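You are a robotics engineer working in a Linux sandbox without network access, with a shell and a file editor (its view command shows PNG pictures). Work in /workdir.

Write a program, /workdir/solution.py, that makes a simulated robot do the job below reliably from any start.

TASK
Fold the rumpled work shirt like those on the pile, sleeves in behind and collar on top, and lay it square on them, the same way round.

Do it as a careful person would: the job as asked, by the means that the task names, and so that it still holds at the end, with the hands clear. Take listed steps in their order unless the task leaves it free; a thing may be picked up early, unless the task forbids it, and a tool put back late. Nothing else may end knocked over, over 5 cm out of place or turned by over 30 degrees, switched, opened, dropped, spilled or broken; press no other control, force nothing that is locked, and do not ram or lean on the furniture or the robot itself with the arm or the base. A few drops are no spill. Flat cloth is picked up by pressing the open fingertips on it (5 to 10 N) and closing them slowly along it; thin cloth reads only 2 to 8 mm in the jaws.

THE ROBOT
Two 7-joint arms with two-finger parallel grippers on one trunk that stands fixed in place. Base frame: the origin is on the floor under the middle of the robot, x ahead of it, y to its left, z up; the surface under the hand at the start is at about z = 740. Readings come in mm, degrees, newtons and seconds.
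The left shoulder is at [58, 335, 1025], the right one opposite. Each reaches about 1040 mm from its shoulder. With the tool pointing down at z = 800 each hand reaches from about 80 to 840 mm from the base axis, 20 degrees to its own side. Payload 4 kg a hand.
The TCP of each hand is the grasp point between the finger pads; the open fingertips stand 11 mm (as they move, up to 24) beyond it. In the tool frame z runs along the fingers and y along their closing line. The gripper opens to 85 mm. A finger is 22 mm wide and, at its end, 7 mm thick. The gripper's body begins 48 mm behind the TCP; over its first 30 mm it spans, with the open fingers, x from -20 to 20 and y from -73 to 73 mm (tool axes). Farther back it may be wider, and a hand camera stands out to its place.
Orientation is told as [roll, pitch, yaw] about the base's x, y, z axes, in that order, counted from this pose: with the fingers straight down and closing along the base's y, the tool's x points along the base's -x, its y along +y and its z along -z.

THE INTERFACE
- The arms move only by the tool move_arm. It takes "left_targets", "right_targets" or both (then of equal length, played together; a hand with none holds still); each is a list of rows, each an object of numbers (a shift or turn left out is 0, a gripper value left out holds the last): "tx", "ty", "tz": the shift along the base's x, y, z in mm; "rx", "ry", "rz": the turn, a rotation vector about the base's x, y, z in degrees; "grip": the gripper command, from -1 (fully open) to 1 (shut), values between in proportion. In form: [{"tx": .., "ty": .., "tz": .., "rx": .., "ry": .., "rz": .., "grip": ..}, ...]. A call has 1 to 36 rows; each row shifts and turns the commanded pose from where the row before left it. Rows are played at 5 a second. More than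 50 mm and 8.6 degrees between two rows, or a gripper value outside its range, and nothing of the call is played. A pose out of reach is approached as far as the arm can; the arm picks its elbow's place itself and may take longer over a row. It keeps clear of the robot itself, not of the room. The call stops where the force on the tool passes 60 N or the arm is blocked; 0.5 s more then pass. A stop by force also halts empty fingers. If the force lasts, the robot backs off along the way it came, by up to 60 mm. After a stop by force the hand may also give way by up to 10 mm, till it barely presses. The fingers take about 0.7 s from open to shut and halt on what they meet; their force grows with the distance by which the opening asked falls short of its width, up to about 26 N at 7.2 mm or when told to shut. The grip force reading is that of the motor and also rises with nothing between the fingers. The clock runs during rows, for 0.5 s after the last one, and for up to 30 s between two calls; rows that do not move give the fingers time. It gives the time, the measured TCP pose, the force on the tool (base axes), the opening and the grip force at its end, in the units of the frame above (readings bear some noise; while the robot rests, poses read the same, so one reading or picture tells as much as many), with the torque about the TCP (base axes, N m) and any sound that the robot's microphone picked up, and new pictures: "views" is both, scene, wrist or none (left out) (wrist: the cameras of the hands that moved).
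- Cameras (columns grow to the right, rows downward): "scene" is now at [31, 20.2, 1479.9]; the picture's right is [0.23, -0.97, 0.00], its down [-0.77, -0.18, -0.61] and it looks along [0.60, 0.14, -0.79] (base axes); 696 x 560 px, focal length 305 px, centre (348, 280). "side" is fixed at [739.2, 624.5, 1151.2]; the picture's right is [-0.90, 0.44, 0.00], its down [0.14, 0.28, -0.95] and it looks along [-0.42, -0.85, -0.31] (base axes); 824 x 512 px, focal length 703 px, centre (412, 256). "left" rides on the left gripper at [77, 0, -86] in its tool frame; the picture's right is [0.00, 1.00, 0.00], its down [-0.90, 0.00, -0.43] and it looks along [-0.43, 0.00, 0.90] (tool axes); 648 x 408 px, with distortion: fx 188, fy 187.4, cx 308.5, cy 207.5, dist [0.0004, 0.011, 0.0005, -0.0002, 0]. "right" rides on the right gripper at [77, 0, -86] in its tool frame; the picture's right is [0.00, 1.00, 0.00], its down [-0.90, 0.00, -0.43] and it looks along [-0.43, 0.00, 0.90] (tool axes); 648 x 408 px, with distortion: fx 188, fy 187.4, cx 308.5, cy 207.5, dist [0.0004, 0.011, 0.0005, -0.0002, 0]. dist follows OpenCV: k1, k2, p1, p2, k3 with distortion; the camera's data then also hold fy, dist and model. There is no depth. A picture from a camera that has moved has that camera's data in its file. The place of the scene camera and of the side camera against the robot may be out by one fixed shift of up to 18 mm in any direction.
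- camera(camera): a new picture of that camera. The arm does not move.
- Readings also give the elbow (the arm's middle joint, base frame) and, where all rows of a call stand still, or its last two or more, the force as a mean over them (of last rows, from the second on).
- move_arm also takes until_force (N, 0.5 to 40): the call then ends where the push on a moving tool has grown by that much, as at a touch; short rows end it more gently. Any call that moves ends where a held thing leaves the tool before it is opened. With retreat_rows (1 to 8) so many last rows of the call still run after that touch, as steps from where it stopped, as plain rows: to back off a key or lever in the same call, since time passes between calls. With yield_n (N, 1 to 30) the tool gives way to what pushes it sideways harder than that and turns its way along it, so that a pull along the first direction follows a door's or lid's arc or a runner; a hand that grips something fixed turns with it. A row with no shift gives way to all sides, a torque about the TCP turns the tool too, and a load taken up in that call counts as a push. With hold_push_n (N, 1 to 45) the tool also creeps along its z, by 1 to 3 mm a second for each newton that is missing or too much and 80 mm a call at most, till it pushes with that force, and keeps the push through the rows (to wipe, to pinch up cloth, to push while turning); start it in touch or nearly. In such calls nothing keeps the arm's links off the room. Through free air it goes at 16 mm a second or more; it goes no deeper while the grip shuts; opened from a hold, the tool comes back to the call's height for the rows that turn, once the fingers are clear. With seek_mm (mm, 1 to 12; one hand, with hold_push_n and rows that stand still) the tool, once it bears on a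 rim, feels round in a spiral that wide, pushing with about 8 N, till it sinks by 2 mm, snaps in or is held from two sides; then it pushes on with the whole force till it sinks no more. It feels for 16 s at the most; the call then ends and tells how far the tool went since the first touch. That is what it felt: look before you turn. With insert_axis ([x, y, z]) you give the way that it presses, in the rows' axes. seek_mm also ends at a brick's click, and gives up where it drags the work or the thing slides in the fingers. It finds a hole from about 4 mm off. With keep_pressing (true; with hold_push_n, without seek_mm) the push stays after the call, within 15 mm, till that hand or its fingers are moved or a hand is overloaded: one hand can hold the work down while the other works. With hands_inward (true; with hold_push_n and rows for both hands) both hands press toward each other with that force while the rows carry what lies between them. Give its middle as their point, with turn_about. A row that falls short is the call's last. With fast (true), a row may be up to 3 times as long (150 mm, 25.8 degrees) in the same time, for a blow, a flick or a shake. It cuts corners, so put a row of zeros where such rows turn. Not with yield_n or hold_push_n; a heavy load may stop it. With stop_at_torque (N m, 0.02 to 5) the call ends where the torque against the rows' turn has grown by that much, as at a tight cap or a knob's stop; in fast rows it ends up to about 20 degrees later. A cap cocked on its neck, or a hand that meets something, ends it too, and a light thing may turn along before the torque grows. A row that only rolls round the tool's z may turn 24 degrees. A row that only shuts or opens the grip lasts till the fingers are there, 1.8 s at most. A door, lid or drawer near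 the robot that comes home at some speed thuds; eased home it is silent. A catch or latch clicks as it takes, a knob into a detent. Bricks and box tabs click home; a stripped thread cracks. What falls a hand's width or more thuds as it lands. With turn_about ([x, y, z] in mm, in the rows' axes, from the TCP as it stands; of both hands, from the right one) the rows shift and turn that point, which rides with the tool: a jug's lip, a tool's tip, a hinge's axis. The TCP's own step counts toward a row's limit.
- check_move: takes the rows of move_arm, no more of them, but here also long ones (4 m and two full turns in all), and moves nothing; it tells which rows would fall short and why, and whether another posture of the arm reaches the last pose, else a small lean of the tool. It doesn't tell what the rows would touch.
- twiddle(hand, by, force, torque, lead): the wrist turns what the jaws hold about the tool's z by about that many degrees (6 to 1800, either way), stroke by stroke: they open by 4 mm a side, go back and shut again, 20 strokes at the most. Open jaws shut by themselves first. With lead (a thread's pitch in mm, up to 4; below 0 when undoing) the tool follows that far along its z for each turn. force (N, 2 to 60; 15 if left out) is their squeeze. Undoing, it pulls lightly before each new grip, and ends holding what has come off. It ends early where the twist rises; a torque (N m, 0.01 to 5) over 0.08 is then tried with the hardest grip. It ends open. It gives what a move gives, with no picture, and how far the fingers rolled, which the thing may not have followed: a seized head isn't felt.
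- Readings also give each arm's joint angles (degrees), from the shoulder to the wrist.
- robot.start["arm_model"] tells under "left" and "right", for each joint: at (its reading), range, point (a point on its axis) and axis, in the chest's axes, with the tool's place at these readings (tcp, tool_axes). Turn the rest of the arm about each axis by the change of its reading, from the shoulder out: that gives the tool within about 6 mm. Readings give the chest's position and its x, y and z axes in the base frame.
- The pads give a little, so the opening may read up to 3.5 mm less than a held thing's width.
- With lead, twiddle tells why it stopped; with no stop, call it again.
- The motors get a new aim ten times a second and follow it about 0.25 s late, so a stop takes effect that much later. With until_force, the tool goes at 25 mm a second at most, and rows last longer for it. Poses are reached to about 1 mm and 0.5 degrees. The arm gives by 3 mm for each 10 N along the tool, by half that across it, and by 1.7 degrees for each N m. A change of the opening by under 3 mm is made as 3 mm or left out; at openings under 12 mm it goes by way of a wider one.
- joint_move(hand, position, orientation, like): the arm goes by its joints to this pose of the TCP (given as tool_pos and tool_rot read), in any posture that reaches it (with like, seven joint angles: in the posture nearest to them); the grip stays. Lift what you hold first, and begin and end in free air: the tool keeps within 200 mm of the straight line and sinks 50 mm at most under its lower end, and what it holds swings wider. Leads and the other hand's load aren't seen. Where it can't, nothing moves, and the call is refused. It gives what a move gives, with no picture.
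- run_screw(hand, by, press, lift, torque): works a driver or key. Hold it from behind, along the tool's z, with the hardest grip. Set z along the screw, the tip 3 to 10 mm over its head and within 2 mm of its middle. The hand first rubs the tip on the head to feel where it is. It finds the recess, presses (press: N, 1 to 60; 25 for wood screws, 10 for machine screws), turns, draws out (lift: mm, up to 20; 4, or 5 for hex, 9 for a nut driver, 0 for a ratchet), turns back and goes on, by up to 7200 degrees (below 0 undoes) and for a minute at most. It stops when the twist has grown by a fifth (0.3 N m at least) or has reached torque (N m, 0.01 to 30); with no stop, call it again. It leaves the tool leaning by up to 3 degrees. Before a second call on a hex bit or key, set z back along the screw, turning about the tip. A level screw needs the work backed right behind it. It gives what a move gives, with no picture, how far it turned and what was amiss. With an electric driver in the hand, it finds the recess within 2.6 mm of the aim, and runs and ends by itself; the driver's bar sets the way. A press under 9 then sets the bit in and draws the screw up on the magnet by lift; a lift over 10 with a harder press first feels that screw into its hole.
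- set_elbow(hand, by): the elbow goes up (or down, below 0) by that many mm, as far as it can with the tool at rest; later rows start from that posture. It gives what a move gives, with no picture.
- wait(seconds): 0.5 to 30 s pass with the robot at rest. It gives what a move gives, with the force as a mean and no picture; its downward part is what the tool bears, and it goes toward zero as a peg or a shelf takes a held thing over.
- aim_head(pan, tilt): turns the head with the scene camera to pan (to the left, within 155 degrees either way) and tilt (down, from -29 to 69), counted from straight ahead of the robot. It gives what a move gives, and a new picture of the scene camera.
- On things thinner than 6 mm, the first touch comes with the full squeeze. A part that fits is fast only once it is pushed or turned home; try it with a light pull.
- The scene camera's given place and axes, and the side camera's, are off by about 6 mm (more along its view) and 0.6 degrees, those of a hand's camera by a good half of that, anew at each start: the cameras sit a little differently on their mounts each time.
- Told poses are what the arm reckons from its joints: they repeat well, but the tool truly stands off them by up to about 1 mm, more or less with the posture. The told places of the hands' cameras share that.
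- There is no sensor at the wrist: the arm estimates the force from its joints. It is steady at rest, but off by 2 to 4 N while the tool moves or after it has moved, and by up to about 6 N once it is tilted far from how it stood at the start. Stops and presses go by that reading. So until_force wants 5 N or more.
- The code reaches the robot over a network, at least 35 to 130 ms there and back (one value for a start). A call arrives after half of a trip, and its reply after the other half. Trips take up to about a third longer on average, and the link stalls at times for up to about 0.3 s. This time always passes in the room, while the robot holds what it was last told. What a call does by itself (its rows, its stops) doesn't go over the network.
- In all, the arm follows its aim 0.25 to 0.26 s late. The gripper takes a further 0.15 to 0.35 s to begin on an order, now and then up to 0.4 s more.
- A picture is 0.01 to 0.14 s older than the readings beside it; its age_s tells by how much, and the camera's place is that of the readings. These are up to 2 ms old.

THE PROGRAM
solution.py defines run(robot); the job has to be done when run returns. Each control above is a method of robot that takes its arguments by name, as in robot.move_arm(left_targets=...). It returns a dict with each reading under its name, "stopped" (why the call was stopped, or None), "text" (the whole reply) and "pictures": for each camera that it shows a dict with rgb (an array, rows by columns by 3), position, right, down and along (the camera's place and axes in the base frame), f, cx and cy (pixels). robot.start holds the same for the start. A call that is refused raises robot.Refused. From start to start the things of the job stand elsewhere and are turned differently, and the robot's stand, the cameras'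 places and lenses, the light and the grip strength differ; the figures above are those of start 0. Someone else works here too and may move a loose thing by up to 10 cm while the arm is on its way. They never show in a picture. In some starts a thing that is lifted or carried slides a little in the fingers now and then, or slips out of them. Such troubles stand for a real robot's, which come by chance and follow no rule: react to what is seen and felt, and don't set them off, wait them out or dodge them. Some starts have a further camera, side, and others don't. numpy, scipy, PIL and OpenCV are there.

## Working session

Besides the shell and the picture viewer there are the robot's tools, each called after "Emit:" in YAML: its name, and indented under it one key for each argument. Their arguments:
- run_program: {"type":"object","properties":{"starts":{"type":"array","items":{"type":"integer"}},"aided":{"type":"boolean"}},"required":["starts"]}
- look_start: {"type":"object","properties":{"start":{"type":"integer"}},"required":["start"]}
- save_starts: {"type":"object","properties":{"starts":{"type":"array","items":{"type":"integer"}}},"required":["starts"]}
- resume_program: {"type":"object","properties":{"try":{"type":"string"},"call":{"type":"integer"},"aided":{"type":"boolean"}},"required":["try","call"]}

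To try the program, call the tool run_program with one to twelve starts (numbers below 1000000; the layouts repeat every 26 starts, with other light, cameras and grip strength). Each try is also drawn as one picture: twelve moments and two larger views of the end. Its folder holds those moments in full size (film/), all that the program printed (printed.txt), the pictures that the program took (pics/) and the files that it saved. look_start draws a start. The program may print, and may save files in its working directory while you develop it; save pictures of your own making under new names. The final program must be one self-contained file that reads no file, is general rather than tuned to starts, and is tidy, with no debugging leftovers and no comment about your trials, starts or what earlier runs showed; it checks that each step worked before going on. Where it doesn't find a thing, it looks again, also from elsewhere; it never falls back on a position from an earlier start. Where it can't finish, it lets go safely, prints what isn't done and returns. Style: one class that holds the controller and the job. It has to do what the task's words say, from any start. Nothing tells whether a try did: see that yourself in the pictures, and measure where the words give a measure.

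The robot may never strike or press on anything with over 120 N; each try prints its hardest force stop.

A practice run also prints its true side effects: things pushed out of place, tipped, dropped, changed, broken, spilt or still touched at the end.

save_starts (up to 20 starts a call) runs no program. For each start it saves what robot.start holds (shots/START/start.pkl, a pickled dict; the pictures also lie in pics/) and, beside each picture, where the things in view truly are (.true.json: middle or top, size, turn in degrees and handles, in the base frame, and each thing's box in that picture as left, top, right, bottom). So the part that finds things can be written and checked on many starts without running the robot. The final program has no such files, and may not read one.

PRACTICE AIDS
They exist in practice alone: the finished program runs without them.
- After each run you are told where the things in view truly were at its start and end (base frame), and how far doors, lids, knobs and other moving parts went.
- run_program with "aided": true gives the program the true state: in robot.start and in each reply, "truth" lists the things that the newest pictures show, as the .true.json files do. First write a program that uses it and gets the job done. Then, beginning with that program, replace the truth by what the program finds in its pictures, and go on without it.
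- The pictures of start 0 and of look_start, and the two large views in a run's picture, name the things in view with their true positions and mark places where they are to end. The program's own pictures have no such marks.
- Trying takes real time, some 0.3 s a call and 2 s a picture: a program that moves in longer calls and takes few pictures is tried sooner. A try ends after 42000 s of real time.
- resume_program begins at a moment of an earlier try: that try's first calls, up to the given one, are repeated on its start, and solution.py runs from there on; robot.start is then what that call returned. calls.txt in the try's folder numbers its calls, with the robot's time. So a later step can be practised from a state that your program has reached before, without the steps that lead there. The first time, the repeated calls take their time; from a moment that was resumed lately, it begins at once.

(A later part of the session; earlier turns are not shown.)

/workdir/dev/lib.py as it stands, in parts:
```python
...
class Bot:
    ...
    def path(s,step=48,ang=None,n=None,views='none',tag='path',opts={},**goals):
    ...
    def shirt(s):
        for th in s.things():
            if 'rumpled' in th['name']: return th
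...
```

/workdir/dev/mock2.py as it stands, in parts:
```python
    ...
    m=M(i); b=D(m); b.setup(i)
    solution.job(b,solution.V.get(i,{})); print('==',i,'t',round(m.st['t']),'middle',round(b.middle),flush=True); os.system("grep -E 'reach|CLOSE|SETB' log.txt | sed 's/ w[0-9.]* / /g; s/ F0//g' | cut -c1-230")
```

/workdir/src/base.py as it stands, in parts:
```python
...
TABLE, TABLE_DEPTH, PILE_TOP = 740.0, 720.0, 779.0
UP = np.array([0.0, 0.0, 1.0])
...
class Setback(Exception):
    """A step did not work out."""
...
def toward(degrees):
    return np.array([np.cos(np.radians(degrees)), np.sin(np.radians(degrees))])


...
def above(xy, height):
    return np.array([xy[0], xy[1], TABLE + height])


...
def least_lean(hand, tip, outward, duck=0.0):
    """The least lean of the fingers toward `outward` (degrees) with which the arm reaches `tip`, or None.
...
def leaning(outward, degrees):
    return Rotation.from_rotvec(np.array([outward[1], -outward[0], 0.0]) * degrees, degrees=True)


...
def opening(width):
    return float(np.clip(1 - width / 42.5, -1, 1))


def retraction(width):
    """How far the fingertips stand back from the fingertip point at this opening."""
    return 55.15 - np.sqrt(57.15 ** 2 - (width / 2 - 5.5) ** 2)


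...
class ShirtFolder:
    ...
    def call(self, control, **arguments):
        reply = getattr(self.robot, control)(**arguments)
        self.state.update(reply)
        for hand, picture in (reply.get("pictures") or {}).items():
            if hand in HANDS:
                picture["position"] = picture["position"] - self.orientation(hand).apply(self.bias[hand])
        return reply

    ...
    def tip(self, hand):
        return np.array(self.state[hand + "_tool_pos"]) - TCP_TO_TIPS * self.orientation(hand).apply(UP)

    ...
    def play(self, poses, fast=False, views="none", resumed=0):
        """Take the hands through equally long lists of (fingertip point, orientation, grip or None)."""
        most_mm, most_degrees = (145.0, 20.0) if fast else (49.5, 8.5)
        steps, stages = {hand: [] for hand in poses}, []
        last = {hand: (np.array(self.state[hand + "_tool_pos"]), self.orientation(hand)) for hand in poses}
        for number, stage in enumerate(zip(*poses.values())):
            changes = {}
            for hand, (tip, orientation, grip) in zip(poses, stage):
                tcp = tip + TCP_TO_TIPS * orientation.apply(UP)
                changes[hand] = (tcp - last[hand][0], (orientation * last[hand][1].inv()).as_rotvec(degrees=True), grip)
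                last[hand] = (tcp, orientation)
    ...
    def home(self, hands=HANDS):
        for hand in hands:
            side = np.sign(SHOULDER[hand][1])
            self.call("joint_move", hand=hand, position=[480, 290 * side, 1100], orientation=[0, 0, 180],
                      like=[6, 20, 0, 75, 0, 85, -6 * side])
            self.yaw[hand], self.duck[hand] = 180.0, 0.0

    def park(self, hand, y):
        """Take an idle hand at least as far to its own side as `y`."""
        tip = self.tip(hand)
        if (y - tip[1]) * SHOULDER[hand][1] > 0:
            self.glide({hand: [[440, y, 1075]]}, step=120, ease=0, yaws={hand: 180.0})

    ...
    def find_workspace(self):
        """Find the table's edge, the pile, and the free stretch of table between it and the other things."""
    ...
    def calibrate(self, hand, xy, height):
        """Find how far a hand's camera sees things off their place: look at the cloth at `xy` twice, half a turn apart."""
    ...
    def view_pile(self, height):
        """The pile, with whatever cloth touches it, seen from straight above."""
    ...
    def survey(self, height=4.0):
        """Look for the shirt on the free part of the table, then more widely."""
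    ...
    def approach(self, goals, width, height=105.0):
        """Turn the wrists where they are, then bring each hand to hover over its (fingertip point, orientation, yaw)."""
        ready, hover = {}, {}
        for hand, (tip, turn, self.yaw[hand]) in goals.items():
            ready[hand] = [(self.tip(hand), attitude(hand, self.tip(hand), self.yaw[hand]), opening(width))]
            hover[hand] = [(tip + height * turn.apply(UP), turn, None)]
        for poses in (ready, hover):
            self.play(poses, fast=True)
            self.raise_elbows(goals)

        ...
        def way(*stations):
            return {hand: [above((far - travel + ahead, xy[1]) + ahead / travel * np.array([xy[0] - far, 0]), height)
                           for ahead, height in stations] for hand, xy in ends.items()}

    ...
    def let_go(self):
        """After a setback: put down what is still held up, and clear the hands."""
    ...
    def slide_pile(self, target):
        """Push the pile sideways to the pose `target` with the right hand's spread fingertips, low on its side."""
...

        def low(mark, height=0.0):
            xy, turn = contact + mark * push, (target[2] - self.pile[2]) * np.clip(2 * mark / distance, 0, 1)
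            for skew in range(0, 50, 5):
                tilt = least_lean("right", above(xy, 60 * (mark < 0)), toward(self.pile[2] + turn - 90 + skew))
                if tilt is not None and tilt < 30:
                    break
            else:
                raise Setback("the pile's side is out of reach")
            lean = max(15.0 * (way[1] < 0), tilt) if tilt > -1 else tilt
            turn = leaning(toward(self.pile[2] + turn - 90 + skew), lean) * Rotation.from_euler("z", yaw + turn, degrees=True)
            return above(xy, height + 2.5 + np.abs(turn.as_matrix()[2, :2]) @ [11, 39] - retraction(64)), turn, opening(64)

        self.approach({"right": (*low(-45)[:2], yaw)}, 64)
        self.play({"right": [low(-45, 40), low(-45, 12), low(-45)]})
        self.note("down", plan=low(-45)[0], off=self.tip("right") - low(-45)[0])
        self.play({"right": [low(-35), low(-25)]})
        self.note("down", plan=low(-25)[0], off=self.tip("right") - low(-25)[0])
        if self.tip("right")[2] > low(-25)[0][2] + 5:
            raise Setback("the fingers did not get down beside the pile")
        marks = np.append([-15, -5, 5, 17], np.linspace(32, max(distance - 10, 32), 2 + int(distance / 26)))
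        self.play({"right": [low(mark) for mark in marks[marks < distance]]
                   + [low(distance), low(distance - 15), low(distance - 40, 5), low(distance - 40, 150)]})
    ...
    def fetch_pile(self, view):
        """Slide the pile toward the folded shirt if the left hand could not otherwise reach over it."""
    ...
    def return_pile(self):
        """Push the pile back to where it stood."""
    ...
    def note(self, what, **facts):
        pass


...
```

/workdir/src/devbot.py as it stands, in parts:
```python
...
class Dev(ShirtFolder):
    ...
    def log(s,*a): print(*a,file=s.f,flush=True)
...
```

```bash
cd /workdir; python3 - <<'E'
s=open('src/base.py').read()
def rep(a,b,n=1):
    global s
    assert s.count(a)==n,(a,s.count(a)); s=s.replace(a,b)
rep("(145.0, 20.0) if fast","(100.0, 20.0) if fast")
rep("step=120, ease=0","step=90, ease=1",2)
rep('''            hover[hand] = [(tip + height * turn.apply(UP), turn, None)]
''','''            hover[hand] = [(tip + height * turn.apply(UP) + rise * UP, turn, None) for rise in (40, 0)]
''')
open('src/base.py','w').write(s)
E
cat > solution.py <<'E'
import sys; sys.path.insert(0,'/workdir/src')
from devbot import *
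class T(Dev):
    def play(s,poses,**k):
        if s.chunk and len(poses.get('right',[]))>10 and not k:
            P=poses['right']
            for i in range(0,len(P),s.chunk):
                r=super().play({'right':P[i:i+s.chunk]},views='both')
                s.note('row',tip=s.tip('right'),F=s.state['right_wrist_force'],w=s.state['right_width'],true=[t['centre']+[t['yaw']+90,t['top_z']] for t in s.truth or [] if 'folded' in t['name']])
            return r
        return super().play(poses,**k)
def run(robot):
    n=int(os.getcwd().split('start')[-1]); b=T(robot); b.chunk={22:1,48:2,74:4}.get(n,0)
    b.home(); b.find_workspace(); b.calibrate("right", b.pile[:2], PILE_TOP - 6); v=b.survey(30); b.call('aim_head',pan=-45,tilt=35)
    b.fetch_pile(v)
E
```

```text
(no output)
```

Emit:
run_program:
  starts: [22,48,74,100,126,152]
  aided: true

```text
start 22: the program crashed; ended at 67 s after 29 calls; force stops 0; side effects: ws pile is still touched; picture: runs/018_start22/film.png
truly, at the start (base frame, mm): rumpled work shirt middle [666.0, -124.0, 785.0], its own corners (two of the hem, then the upper outer ends) [[670.0, -113.0, 795.0], [579.0, -117.0, 741.0], [647.0, -106.0, 741.0], [641.0, -247.0, 741.0]], the middle of its top edge [654.0, -161.0, 744.0], 13% lying open
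truly, at the end (base frame, mm): rumpled work shirt middle [666.0, -124.0, 785.0], its own corners (two of the hem, then the upper outer ends) [[670.0, -113.0, 795.0], [579.0, -117.0, 741.0], [647.0, -106.0, 741.0], [641.0, -247.0, 741.0]], the middle of its top edge [654.0, -161.0, 744.0], 13% lying open; folded work shirt middle [652.0, -768.0, 749.0], turned -101.0 degrees; folded work shirt middle [650.0, -755.0, 769.0], turned -98.0 degrees; boxed cell middle [618.0, 355.0, 750.0], turned 5.0 degrees
truly, parts that move: brown accessory box lid flap turns from 90 (shut) to 0 (open) degrees: 0 at the start, 0 to 0 on the way, 0 at the end
Traceback (most recent call last):
  File "solution.py", line 15, in run
    b.fetch_pile(v)
    ~~~~~~~~~~~~^^^
  File "/workdir/src/base.py", line 996, in fetch_pile
    self.slide_pile(self.pile + [0, distance, 0])
    ~~~~~~~~~~~~~~~^^^^^^^^^^^^^^^^^^^^^^^^^^^^^^
  File "/workdir/src/base.py", line 969, in slide_pile
    self.play({"right": [low(mark) for mark in marks[marks < distance]]
    ~~~~~~~~~^^^^^^^^^^^^^^^^^^^^^^^^^^^^^^^^^^^^^^^^^^^^^^^^^^^^^^^^^^
  File "solution.py", line 9, in play
    s.note('row',tip=s.tip('right'),F=s.state['right_wrist_force'],w=s.state['right_width'],true=[t['centre']+[t['yaw']+90,t['top_z']] for t in s.truth or [] if 'folded' in t['name']])
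                                                                                                                           ~^^^^^^^^^
KeyError: 'top_z'

start 48: the program crashed; ended at 64 s after 29 calls; force stops 0; side effects: ws pile is still touched; ws pile is still touched; picture: runs/018_start48/film.png
truly, at the start (base frame, mm): rumpled work shirt middle [666.0, -124.0, 785.0], its own corners (two of the hem, then the upper outer ends) [[670.0, -113.0, 795.0], [579.0, -117.0, 741.0], [647.0, -106.0, 741.0], [641.0, -247.0, 741.0]], the middle of its top edge [654.0, -161.0, 744.0], 13% lying open; boxed cell middle [618.0, 355.0, 750.0], turned 5.0 degrees
truly, at the end (base frame, mm): rumpled work shirt middle [666.0, -124.0, 785.0], its own corners (two of the hem, then the upper outer ends) [[670.0, -113.0, 795.0], [579.0, -117.0, 741.0], [647.0, -106.0, 741.0], [641.0, -247.0, 741.0]], the middle of its top edge [654.0, -161.0, 744.0], 13% lying open; folded work shirt middle [651.0, -764.0, 749.0], turned -101.0 degrees; folded work shirt middle [650.0, -748.0, 769.0], turned -98.0 degrees; boxed cell middle [618.0, 355.0, 750.0], turned 5.0 degrees
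truly, parts that move: brown accessory box lid flap turns from 90 (shut) to 0 (open) degrees: 0 at the start, 0 to 0 on the way, 0 at the end
Traceback (most recent call last):
  File "solution.py", line 15, in run
    b.fetch_pile(v)
    ~~~~~~~~~~~~^^^
  File "/workdir/src/base.py", line 996, in fetch_pile
    self.slide_pile(self.pile + [0, distance, 0])
    ~~~~~~~~~~~~~~~^^^^^^^^^^^^^^^^^^^^^^^^^^^^^^
  File "/workdir/src/base.py", line 969, in slide_pile
    self.play({"right": [low(mark) for mark in marks[marks < distance]]
    ~~~~~~~~~^^^^^^^^^^^^^^^^^^^^^^^^^^^^^^^^^^^^^^^^^^^^^^^^^^^^^^^^^^
  File "solution.py", line 9, in play
    s.note('row',tip=s.tip('right'),F=s.state['right_wrist_force'],w=s.state['right_width'],true=[t['centre']+[t['yaw']+90,t['top_z']] for t in s.truth or [] if 'folded' in t['name']])
                                                                                                                           ~^^^^^^^^^
KeyError: 'top_z'

start 74: the program crashed; ended at 66 s after 27 calls; force stops 0; side effects: ws pile is still touched; ws pile is still touched; picture: runs/018_start74/film.png
truly, at the start (base frame, mm): rumpled work shirt middle [666.0, -125.0, 785.0], its own corners (two of the hem, then the upper outer ends) [[670.0, -113.0, 795.0], [579.0, -117.0, 741.0], [647.0, -106.0, 741.0], [640.0, -247.0, 741.0]], the middle of its top edge [654.0, -161.0, 744.0], 13% lying open; boxed cell middle [618.0, 355.0, 750.0], turned 5.0 degrees
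truly, at the end (base frame, mm): rumpled work shirt middle [666.0, -125.0, 785.0], its own corners (two of the hem, then the upper outer ends) [[670.0, -113.0, 795.0], [579.0, -117.0, 741.0], [647.0, -106.0, 741.0], [640.0, -247.0, 741.0]], the middle of its top edge [654.0, -161.0, 744.0], 13% lying open; folded work shirt middle [651.0, -742.0, 749.0], turned -99.0 degrees; folded work shirt middle [649.0, -725.0, 769.0], turned -97.0 degrees; boxed cell middle [618.0, 355.0, 750.0], turned 5.0 degrees
truly, parts that move: brown accessory box lid flap turns from 90 (shut) to 0 (open) degrees: 0 at the start, 0 to 0 on the way, 0 at the end
Traceback (most recent call last):
  File "solution.py", line 15, in run
    b.fetch_pile(v)
    ~~~~~~~~~~~~^^^
  File "/workdir/src/base.py", line 996, in fetch_pile
    self.slide_pile(self.pile + [0, distance, 0])
    ~~~~~~~~~~~~~~~^^^^^^^^^^^^^^^^^^^^^^^^^^^^^^
  File "/workdir/src/base.py", line 969, in slide_pile
    self.play({"right": [low(mark) for mark in marks[marks < distance]]
    ~~~~~~~~~^^^^^^^^^^^^^^^^^^^^^^^^^^^^^^^^^^^^^^^^^^^^^^^^^^^^^^^^^^
  File "solution.py", line 9, in play
    s.note('row',tip=s.tip('right'),F=s.state['right_wrist_force'],w=s.state['right_width'],true=[t['centre']+[t['yaw']+90,t['top_z']] for t in s.truth or [] if 'folded' in t['name']])
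                                                                                                                           ~^^^^^^^^^
KeyError: 'top_z'

start 100: the program ran to its end; ended at 75 s after 32 calls; force stops 0; side effects: ws pile was pushed out of place; picture: runs/018_start100/film.png
truly, at the start (base frame, mm): rumpled work shirt middle [666.0, -125.0, 785.0], its own corners (two of the hem, then the upper outer ends) [[670.0, -113.0, 795.0], [579.0, -117.0, 741.0], [647.0, -106.0, 741.0], [640.0, -247.0, 741.0]], the middle of its top edge [654.0, -161.0, 744.0], 13% lying open; boxed cell middle [618.0, 355.0, 750.0], turned 5.0 degrees
truly, at the end (base frame, mm): rumpled work shirt middle [666.0, -125.0, 785.0], its own corners (two of the hem, then the upper outer ends) [[670.0, -113.0, 795.0], [579.0, -117.0, 741.0], [647.0, -106.0, 741.0], [640.0, -247.0, 741.0]], the middle of its top edge [654.0, -161.0, 744.0], 13% lying open; folded work shirt middle [648.0, -485.0, 769.0], turned -96.0 degrees; folded work shirt middle [651.0, -503.0, 749.0], turned -98.0 degrees; boxed cell middle [618.0, 355.0, 750.0], turned 5.0 degrees
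truly, parts that move: brown accessory box lid flap turns from 90 (shut) to 0 (open) degrees: 0 at the start, 0 to 0 on the way, 0 at the end

start 126: the program ran to its end; ended at 69 s after 29 calls; force stops 0; side effects: ws pile was pushed out of place; picture: runs/018_start126/film.png
truly, at the start (base frame, mm): rumpled work shirt middle [666.0, -125.0, 785.0], its own corners (two of the hem, then the upper outer ends) [[670.0, -113.0, 795.0], [579.0, -117.0, 741.0], [647.0, -106.0, 741.0], [640.0, -247.0, 741.0]], the middle of its top edge [654.0, -161.0, 744.0], 13% lying open; boxed cell middle [618.0, 355.0, 750.0], turned 5.0 degrees
truly, at the end (base frame, mm): rumpled work shirt middle [666.0, -125.0, 785.0], its own corners (two of the hem, then the upper outer ends) [[670.0, -113.0, 795.0], [579.0, -117.0, 741.0], [647.0, -106.0, 741.0], [640.0, -247.0, 741.0]], the middle of its top edge [654.0, -161.0, 744.0], 13% lying open; folded work shirt middle [648.0, -484.0, 769.0], turned -95.0 degrees; folded work shirt middle [651.0, -503.0, 749.0], turned -98.0 degrees; boxed cell middle [618.0, 355.0, 750.0], turned 5.0 degrees
truly, parts that move: brown accessory box lid flap turns from 90 (shut) to 0 (open) degrees: 0 at the start, 0 to 0 on the way, 0 at the end

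start 152: the program ran to its end; ended at 74 s after 30 calls; force stops 0; side effects: ws pile was pushed out of place; picture: runs/018_start152/film.png
truly, at the start (base frame, mm): rumpled work shirt middle [666.0, -125.0, 785.0], its own corners (two of the hem, then the upper outer ends) [[670.0, -113.0, 795.0], [579.0, -117.0, 741.0], [647.0, -106.0, 741.0], [640.0, -247.0, 741.0]], the middle of its top edge [654.0, -161.0, 744.0], 13% lying open; boxed cell middle [618.0, 355.0, 750.0], turned 5.0 degrees; brown accessory box lid flap middle [583.0, 478.0, 741.0], turned to 0.0 degrees (shut 90.0, open 0.0)
truly, at the end (base frame, mm): rumpled work shirt middle [666.0, -125.0, 785.0], its own corners (two of the hem, then the upper outer ends) [[670.0, -113.0, 795.0], [579.0, -117.0, 741.0], [647.0, -106.0, 741.0], [640.0, -247.0, 741.0]], the middle of its top edge [654.0, -161.0, 744.0], 13% lying open; folded work shirt middle [648.0, -482.0, 769.0], turned -95.0 degrees; folded work shirt middle [651.0, -499.0, 749.0], turned -98.0 degrees; boxed cell middle [618.0, 355.0, 750.0], turned 5.0 degrees
truly, parts that move: brown accessory box lid flap turns from 90 (shut) to 0 (open) degrees: 0 at the start, 0 to 0 on the way, 0 at the end
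```

```bash
cd /workdir; for s in 22 48 74 100 126 152; do echo == $s; grep -E ">> (row|pile pose)" runs/018_start$s/log.txt | sed 's/\.0\b//g; s/, /,/g; s/   >> //' | tail -n +2; done | cut -c1-200
```

```text
== 22
pile pose=[645.7,-753.7,-7.8] true=[[649,-758,769,-8],[652,-768,749,-11]]
== 48
pile pose=[643.9,-755.6,-8] true=[[649,-758,769,-8],[652,-768,749,-11]]
== 74
pile pose=[647.4,-753.6,-7.9] true=[[649,-758,769,-8],[652,-769,749,-11]]
== 100
pile pose=[650.2,-758.7,-7.9] true=[[649,-758,769,-8],[652,-769,749,-11]]
pile pose=[647.8,-494.3,-8.3] true=[[648,-485,769,-6],[651,-503,749,-8]]
== 126
pile pose=[651.4,-751.4,-8] true=[[649,-758,769,-8],[652,-769,749,-11]]
pile pose=[647.2,-494.2,-8.2] true=[[648,-484,769,-5],[651,-503,749,-8]]
== 152
pile pose=[649,-758.4,-8] true=[[649,-758,769,-8],[652,-769,749,-11]]
pile pose=[648.6,-493.3,-7.9] true=[[648,-482,769,-5],[651,-499,749,-8]]
```

```bash
cd /workdir; python3 - <<'E'
s=open('src/base.py').read()
def rep(a,b,n=1):
    global s
    assert s.count(a)==n,(a,s.count(a)); s=s.replace(a,b)
i=s.index("        def low(mark"); j=s.index('        self.play({"right": [low(-45, 40)')
s=s[:i]+'''        def low(mark, height=0.0):
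            xy, turned = contact + mark * push, (target[2] - self.pile[2]) * np.clip(2 * mark / distance, 0, 1)
            for skew in range(0, 50, 3):
                outward = toward(self.pile[2] + turned - 90 + skew)
                lean = least_lean("right", above(xy, 60 * (mark < 0)), outward)
                if lean is not None and lean < 30:
                    break
            else:
                raise Setback("the pile's side is out of reach")
            if way[1] < 0:
                lean = max(lean, 15.0) if lean > -1 else lean
            elif lean > 9:
                # Turn the hand so that neither fingertip stands higher than the lowest shirt.
                turned += max(0.0, skew - np.degrees(np.arcsin(0.14 / np.sin(np.radians(lean)))))
            turn = leaning(outward, lean) * Rotation.from_euler("z", yaw + turned, degrees=True)
            return above(xy, height + 2.5 + np.abs(turn.as_matrix()[2, :2]) @ [11, 33] - retraction(52)), turn, opening(52)

        self.approach({"right": (*low(-45)[:2], yaw)}, 52)
'''+s[j:]
open('src/base.py','w').write(s)
E
python3 dev/mock2.py 2>&1 >/dev/null | tail -3; cat > solution.py <<'E'
import sys; sys.path.insert(0,'/workdir/src')
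from devbot import *
def run(robot):
    b=Dev(robot); b.home(); b.find_workspace(); b.calibrate("right", b.pile[:2], PILE_TOP - 6); v=b.survey(30)
    for k in range(3):
        try:
            b.fetch_pile(v); b.return_pile(); b.view_pile(770); v=b.survey(30)
        except Setback as e:
            b.log('SETBACK',e); b.let_go()
E
cat > dev/push.sh <<'E'
for d in runs/$1_start*; do echo == $d; grep -E "down|true=|SETB|width|returned|slide_pile.*reach" $d/log.txt | sed 's/\.0\b//g; s/, /,/g; s/   >> //' | awk '/^down/{next} /^pile pose/{split($0,a,"true="); if(a[2]!=p) printf "\n%s ",a[2]; p=a[2]; next} {printf "%s ",$0}'; echo; done | cut -c1-200
E
```

```text
    solution.job(b,solution.V.get(i,{})); print('==',i,'t',round(m.st['t']),'middle',round(b.middle),flush=True); os.system("grep -E 'reach|CLOSE|SETB' log.txt | sed 's/ w[0-9.]* / /g; s/ F0//g' | cut -c1-230")
    ^^^^^^^^^^^^
AttributeError: module 'solution' has no attribute 'job'
```

Emit:
run_program:
  starts: [22,48,74,3,20,9]
  aided: true

```text
start 22: the program ran to its end; ended at 229 s after 113 calls; force stops 0; side effects: none; picture: runs/019_start22/film.png
truly, at the start (base frame, mm): rumpled work shirt middle [666.0, -124.0, 785.0], its own corners (two of the hem, then the upper outer ends) [[670.0, -113.0, 795.0], [579.0, -117.0, 741.0], [647.0, -106.0, 741.0], [641.0, -247.0, 741.0]], the middle of its top edge [654.0, -161.0, 744.0], 13% lying open
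truly, at the end (base frame, mm): rumpled work shirt middle [666.0, -124.0, 785.0], its own corners (two of the hem, then the upper outer ends) [[670.0, -113.0, 795.0], [579.0, -117.0, 741.0], [647.0, -106.0, 741.0], [641.0, -247.0, 741.0]], the middle of its top edge [654.0, -161.0, 744.0], 13% lying open; boxed cell middle [618.0, 355.0, 750.0], turned 5.0 degrees
truly, parts that move: brown accessory box lid flap turns from 90 (shut) to 0 (open) degrees: 0 at the start, 0 to 0 on the way, 0 at the end

start 48: the program ran to its end; ended at 211 s after 110 calls; force stops 0; side effects: none; picture: runs/019_start48/film.png
truly, at the start (base frame, mm): rumpled work shirt middle [666.0, -124.0, 785.0], its own corners (two of the hem, then the upper outer ends) [[670.0, -113.0, 795.0], [579.0, -117.0, 741.0], [647.0, -106.0, 741.0], [641.0, -247.0, 741.0]], the middle of its top edge [654.0, -161.0, 744.0], 13% lying open; boxed cell middle [618.0, 355.0, 750.0], turned 5.0 degrees
truly, at the end (base frame, mm): rumpled work shirt middle [666.0, -124.0, 785.0], its own corners (two of the hem, then the upper outer ends) [[670.0, -113.0, 795.0], [579.0, -117.0, 741.0], [647.0, -106.0, 741.0], [641.0, -247.0, 741.0]], the middle of its top edge [654.0, -161.0, 744.0], 13% lying open; boxed cell middle [618.0, 355.0, 750.0], turned 5.0 degrees
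truly, parts that move: brown accessory box lid flap turns from 90 (shut) to 0 (open) degrees: 0 at the start, 0 to 0 on the way, 0 at the end

start 74: the program ran to its end; ended at 227 s after 108 calls; force stops 0; side effects: none; picture: runs/019_start74/film.png
truly, at the start (base frame, mm): rumpled work shirt middle [666.0, -125.0, 785.0], its own corners (two of the hem, then the upper outer ends) [[670.0, -113.0, 795.0], [579.0, -117.0, 741.0], [647.0, -106.0, 741.0], [640.0, -247.0, 741.0]], the middle of its top edge [654.0, -161.0, 744.0], 13% lying open; boxed cell middle [618.0, 355.0, 750.0], turned 5.0 degrees
truly, at the end (base frame, mm): rumpled work shirt middle [666.0, -125.0, 785.0], its own corners (two of the hem, then the upper outer ends) [[670.0, -113.0, 795.0], [579.0, -117.0, 741.0], [647.0, -106.0, 741.0], [640.0, -247.0, 741.0]], the middle of its top edge [654.0, -161.0, 744.0], 13% lying open; boxed cell middle [618.0, 355.0, 750.0], turned 5.0 degrees
truly, parts that move: brown accessory box lid flap turns from 90 (shut) to 0 (open) degrees: 0 at the start, 0 to 0 on the way, 0 at the end

start 3: the program ran to its end; ended at 133 s after 62 calls; force stops 0; side effects: ws pile was pushed out of place; picture: runs/019_start3/film.png
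truly, at the start (base frame, mm): rumpled work shirt middle [597.0, 32.0, 785.0], its own corners (two of the hem, then the upper outer ends) [[592.0, 43.0, 795.0], [528.0, -20.0, 741.0], [570.0, 33.0, 741.0], [661.0, -76.0, 741.0]], the middle of its top edge [613.0, -3.0, 744.0], 13% lying open; boxed cell middle [618.0, 455.0, 750.0], turned 5.0 degrees
truly, at the end (base frame, mm): rumpled work shirt middle [597.0, 32.0, 785.0], its own corners (two of the hem, then the upper outer ends) [[592.0, 43.0, 795.0], [528.0, -20.0, 741.0], [570.0, 33.0, 741.0], [661.0, -76.0, 741.0]], the middle of its top edge [613.0, -3.0, 744.0], 13% lying open; folded work shirt middle [702.0, -324.0, 769.0], turned -96.0 degrees; boxed cell middle [618.0, 455.0, 750.0], turned 5.0 degrees; folded work shirt middle [705.0, -339.0, 749.0], turned -99.0 degrees

start 20: the program ran to its end; ended at 234 s after 110 calls; force stops 0; side effects: none; picture: runs/019_start20/film.png
truly, at the start (base frame, mm): rumpled work shirt middle [569.0, -90.0, 785.0], its own corners (two of the hem, then the upper outer ends) [[571.0, -79.0, 795.0], [484.0, -100.0, 741.0], [547.0, -75.0, 741.0], [568.0, -216.0, 741.0]], the middle of its top edge [565.0, -128.0, 744.0], 13% lying open; boxed cell middle [568.0, 305.0, 750.0], turned 5.0 degrees
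truly, at the end (base frame, mm): rumpled work shirt middle [569.0, -90.0, 785.0], its own corners (two of the hem, then the upper outer ends) [[571.0, -79.0, 795.0], [484.0, -100.0, 741.0], [547.0, -75.0, 741.0], [568.0, -216.0, 741.0]], the middle of its top edge [565.0, -128.0, 744.0], 13% lying open; boxed cell middle [568.0, 305.0, 750.0], turned 5.0 degrees
truly, parts that move: brown accessory box lid flap turns from 90 (shut) to 0 (open) degrees: 0 at the start, 0 to 0 on the way, 0 at the end; brown accessory box right lid wing turns from 90 (shut) to 0 (open) degrees: 0 at the start, 0 to 0 on the way, 0 at the end; brown accessory box lid turns from 90 (shut) to 0 (open) degrees: 0 at the start, 0 to 0 on the way, 0 at the end; brown accessory box left lid wing turns from 90 (shut) to 0 (open) degrees: 0 at the start, 0 to 0 on the way, 0 at the end

start 9: the program ran to its end; ended at 206 s after 96 calls; force stops 0; side effects: none; picture: runs/019_start9/film.png
truly, at the start (base frame, mm): rumpled work shirt middle [577.0, 66.0, 785.0], its own corners (two of the hem, then the upper outer ends) [[579.0, 78.0, 795.0], [491.0, 60.0, 741.0], [555.0, 82.0, 741.0], [571.0, -59.0, 741.0]], the middle of its top edge [571.0, 28.0, 744.0], 13% lying open; boxed cell middle [618.0, 455.0, 750.0], turned 5.0 degrees
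truly, at the end (base frame, mm): rumpled work shirt middle [577.0, 66.0, 785.0], its own corners (two of the hem, then the upper outer ends) [[579.0, 78.0, 795.0], [491.0, 60.0, 741.0], [555.0, 82.0, 741.0], [571.0, -59.0, 741.0]], the middle of its top edge [571.0, 28.0, 744.0], 13% lying open; boxed cell middle [618.0, 455.0, 750.0], turned 5.0 degrees
```

```bash
cd /workdir; bash dev/push.sh 019
```

```text
== runs/019_start20

[[615,-733,769,-5],[619,-747,749,-8]] 
[[611,-444,769,-2],[616,-455,749,-5]] pile width edges=[-139.4,137.2] 
[[608,-732,769,-4],[613,-742,749,-6]] returned pose=[608.2,-732.8,-3.2] home=[615.1,-735.7,-5.1] 
[[604,-441,769,-1],[610,-449,749,-3]] pile width edges=[-138.8,137.3] 
[[604,-732,769,-4],[609,-742,749,-6]] returned pose=[604.3,-732.5,-3] home=[615.1,-735.7,-5.1] 
[[599,-440,769,0],[605,-448,749,-3]] pile width edges=[-139.3,136.7] 
[[604,-734,769,-3],[609,-744,749,-6]] returned pose=[603.2,-734.7,-2.8] home=[615.1,-735.7,-5.1] 
== runs/019_start22

[[649,-758,769,-8],[652,-768,749,-11]] 
[[649,-484,769,-5],[653,-501,749,-8]] pile width edges=[-139,138.2] 
[[639,-756,769,-6],[644,-767,749,-9]] returned pose=[640.2,-755.1,-6.1] home=[647.9,-759.2,-8] 
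[[640,-478,769,-5],[644,-496,749,-6]] pile width edges=[-139.9,139.1] 
[[636,-755,769,-8],[639,-765,749,-9]] returned pose=[637.4,-753.5,-7.2] home=[647.9,-759.2,-8] 
[[639,-481,769,-6],[642,-499,749,-7]] pile width edges=[-138.7,137.6] 
[[640,-753,769,-8],[642,-764,749,-9]] returned pose=[639.4,-751.2,-8.1] home=[647.9,-759.2,-8] 
== runs/019_start3

[[701,-650,769,-9],[704,-659,749,-12]] 
[[702,-324,769,-6],[705,-339,749,-9]] pile width edges=[-136.6,137.5] #33 [79.9|124] approach<slide_pile(4) L[730,280,1075] w85.2 t18 F2 j3,7:-2,-5 R[706,-123,899] w52 t13 F1 j3,7:-4,63  right hand ou
== runs/019_start48

[[649,-758,769,-8],[652,-768,749,-11]] 
[[648,-481,769,-6],[651,-499,749,-8]] pile width edges=[-137.4,142.6] 
[[640,-757,769,-7],[644,-767,749,-9]] returned pose=[640,-753.8,-6] home=[646.9,-759.7,-7.9] 
[[642,-478,769,-5],[645,-496,749,-6]] pile width edges=[-139.8,143.4] 
[[636,-753,769,-8],[639,-764,749,-9]] returned pose=[634.4,-751.7,-7.4] home=[646.9,-759.7,-7.9] 
[[642,-480,769,-7],[643,-499,749,-8]] pile width edges=[-141.8,141.5] 
[[641,-756,769,-9],[642,-767,749,-9]] returned pose=[638.9,-755.7,-8.8] home=[646.9,-759.7,-7.9] 
== runs/019_start74

[[649,-758,769,-8],[652,-769,749,-11]] 
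[[647,-480,769,-5],[650,-499,749,-7]] pile width edges=[-138.8,141.2] 
[[640,-756,769,-7],[644,-768,749,-8]] returned pose=[641.2,-754,-6.4] home=[649,-760,-7.7] 
[[643,-481,769,-7],[646,-497,749,-7]] pile width edges=[-138.8,139.1] 
[[638,-755,769,-9],[641,-766,749,-9]] returned pose=[639.2,-754.8,-8.9] home=[649,-760,-7.7] 
[[645,-483,769,-9],[647,-501,749,-9]] pile width edges=[-139.3,140.2] 
[[645,-755,769,-9],[646,-766,749,-8]] returned pose=[644.2,-754,-8.9] home=[649,-760,-7.7] 
== runs/019_start9

[[662,-569,769,-7],[665,-581,749,-10]] 
[[661,-295,769,-4],[665,-308,749,-7]] pile width edges=[-136.4,136.5] 
[[655,-566,769,-5],[659,-578,749,-8]] returned pose=[656.7,-566.9,-4.7] home=[662.1,-570.9,-7.2] 
[[652,-291,769,-3],[657,-299,749,-5]] pile width edges=[-135.6,134.9] 
[[652,-567,769,-6],[655,-579,749,-8]] returned pose=[652.6,-569.3,-6.1] home=[662.1,-570.9,-7.2] 
[[649,-294,769,-3],[652,-302,749,-5]] pile width edges=[-137.3,135.6] 
[[650,-569,769,-6],[653,-579,749,-8]] returned pose=[655.3,-569,-5.7] home=[662.1,-570.9,-7.2] 
```

```bash
cd /workdir && ls && wc -l src/base.py && cat solution.py && cat dev/wrapper.py && cat src/devbot.py
```

```text
dev
pics
runs
shots
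solution.py
src
start0
view
1130 src/base.py
import sys; sys.path.insert(0,'/workdir/src')
from devbot import *
def run(robot):
    b=Dev(robot); b.home(); b.find_workspace(); b.calibrate("right", b.pile[:2], PILE_TOP - 6); v=b.survey(30)
    for k in range(3):
        try:
            b.fetch_pile(v); b.return_pile(); b.view_pile(770); v=b.survey(30)
        except Setback as e:
            b.log('SETBACK',e); b.let_go()
import sys; sys.path.insert(0,'/workdir/src')
from devbot import *
V={}
def job(b,v={}):
    b.__dict__.update(v)
    try: b.run()
    except Quit: pass
def run(robot):
    job(Dev(robot))
import sys,os,time,pickle,traceback; sys.path.insert(0,'/workdir/src')
import base
from base import *
def rnd(v):
    try: return np.round(np.array(v,float),3 if np.abs(np.array(v,float)).max()<1 else 1).tolist()
    except Exception: return v
class Quit(Exception): pass
class Dev(ShirtFolder):
    limit=7000
    def __init__(s,robot):
        super().__init__(robot); s.f=open('log.txt','a'); s.n=0; s.t0=time.time(); s.truth=robot.start.get('truth'); base.print=lambda *a:s.log('PRINT',*a)
    def log(s,*a): print(*a,file=s.f,flush=True)
    def note(s,what,**k): s.log('   >>',what,*[f'{a}={rnd(b)}' for a,b in k.items()])
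    def call(s,control,**k):
        if time.time()-s.t0>s.limit: s.log('QUIT'); raise Quit()
        r=super().call(control,**k); s.n+=1; st=s.state
        who=[x.name for x in traceback.extract_stack()[::-1]]; who=[w for w in who if w not in('play','glide','carry','call')][:2]
        rows=len(k.get('left_targets') or k.get('right_targets') or [])
        lean=lambda h:int(np.degrees(np.arccos(min(1,s.orientation(h).apply(UP)[2]))))
        s.log(f"#{s.n} [{st['t']:.1f}|{time.time()-s.t0:.0f}] {'<'.join(who)}({rows})",*[f"{h[0].upper()}{s.tip(h).round().astype(int).tolist()} w{st[h+'_width']} t{lean(h)} F{int(np.linalg.norm(st[h+'_wrist_force']))} j3,7:{int(st[h+'_joint angles'][2])},{int(st[h+'_joint angles'][6])}" for h in HANDS],r.get('stopped') or '',*[l[:200] for l in r.get('text','').split('\n') if 'reach' in l or 'sound' in l or 'CLOSE' in l])
        if r.get('truth') and r.get('pictures'): s.truth=r['truth']
        return r
    def dump(s,v):
        np.savez_compressed(f'view{s.n:03d}.npz',c=np.clip(v.colours,0,255).astype(np.uint8),b=v.blue.astype(np.float16),o=v.outline)
        pickle.dump({k:x for k,x in s.__dict__.items() if k in('edge','middle','axis','room','pile','yaw','pile_home','bias','lays')},open(f'state{s.n:03d}.pkl','wb'))
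        for t in s.truth or []:
            if 'rumpled' in t['name']: s.log('     T',np.array(t['own_corners']).astype(int).tolist(),'neck',np.array(t['neck']).astype(int).tolist(),t['lies_open'],t['top_z'])
    def carry(s,ways,**k):
        k.setdefault('views','scene'); return super().carry(ways,**k)
    def survey(s,*a):
        v=super().survey(*a); s.dump(v); return v
    def view_pile(s,*a):
        v=super().view_pile(*a); s.note('pile',pose=s.pile,true=[t['centre']+[t['yaw']+90] for t in s.truth or [] if 'folded' in t['name']])
        if s.on_pile: s.dump(v); s.true()
        return v
    def prepare(b):
        super().prepare(); b.note('ws',edge=b.edge,middle=b.middle,axis=b.axis,room=b.room)
        b.call('aim_head',pan=heading([550,b.middle-100]),tilt=42)
    def true(b):
        for t in b.truth or []:
            if 'rumpled' in t['name'] and any('folded' in q['name'] for q in b.truth):
                P=max([q for q in b.truth if 'folded' in q['name']],key=lambda q:q['centre'][2]); P=np.array(P['centre'][:2]+[P['yaw']+90])
                b.note('true',corners=unplace(P,np.array(t['corners'])[:,:2]),centre=unplace(P,t['centre'][:2]),neck=unplace(P,t['neck'][:2]),own=unplace(P,np.array(t['own_corners'])[:,:2]),top=t['top_z']-779)
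```

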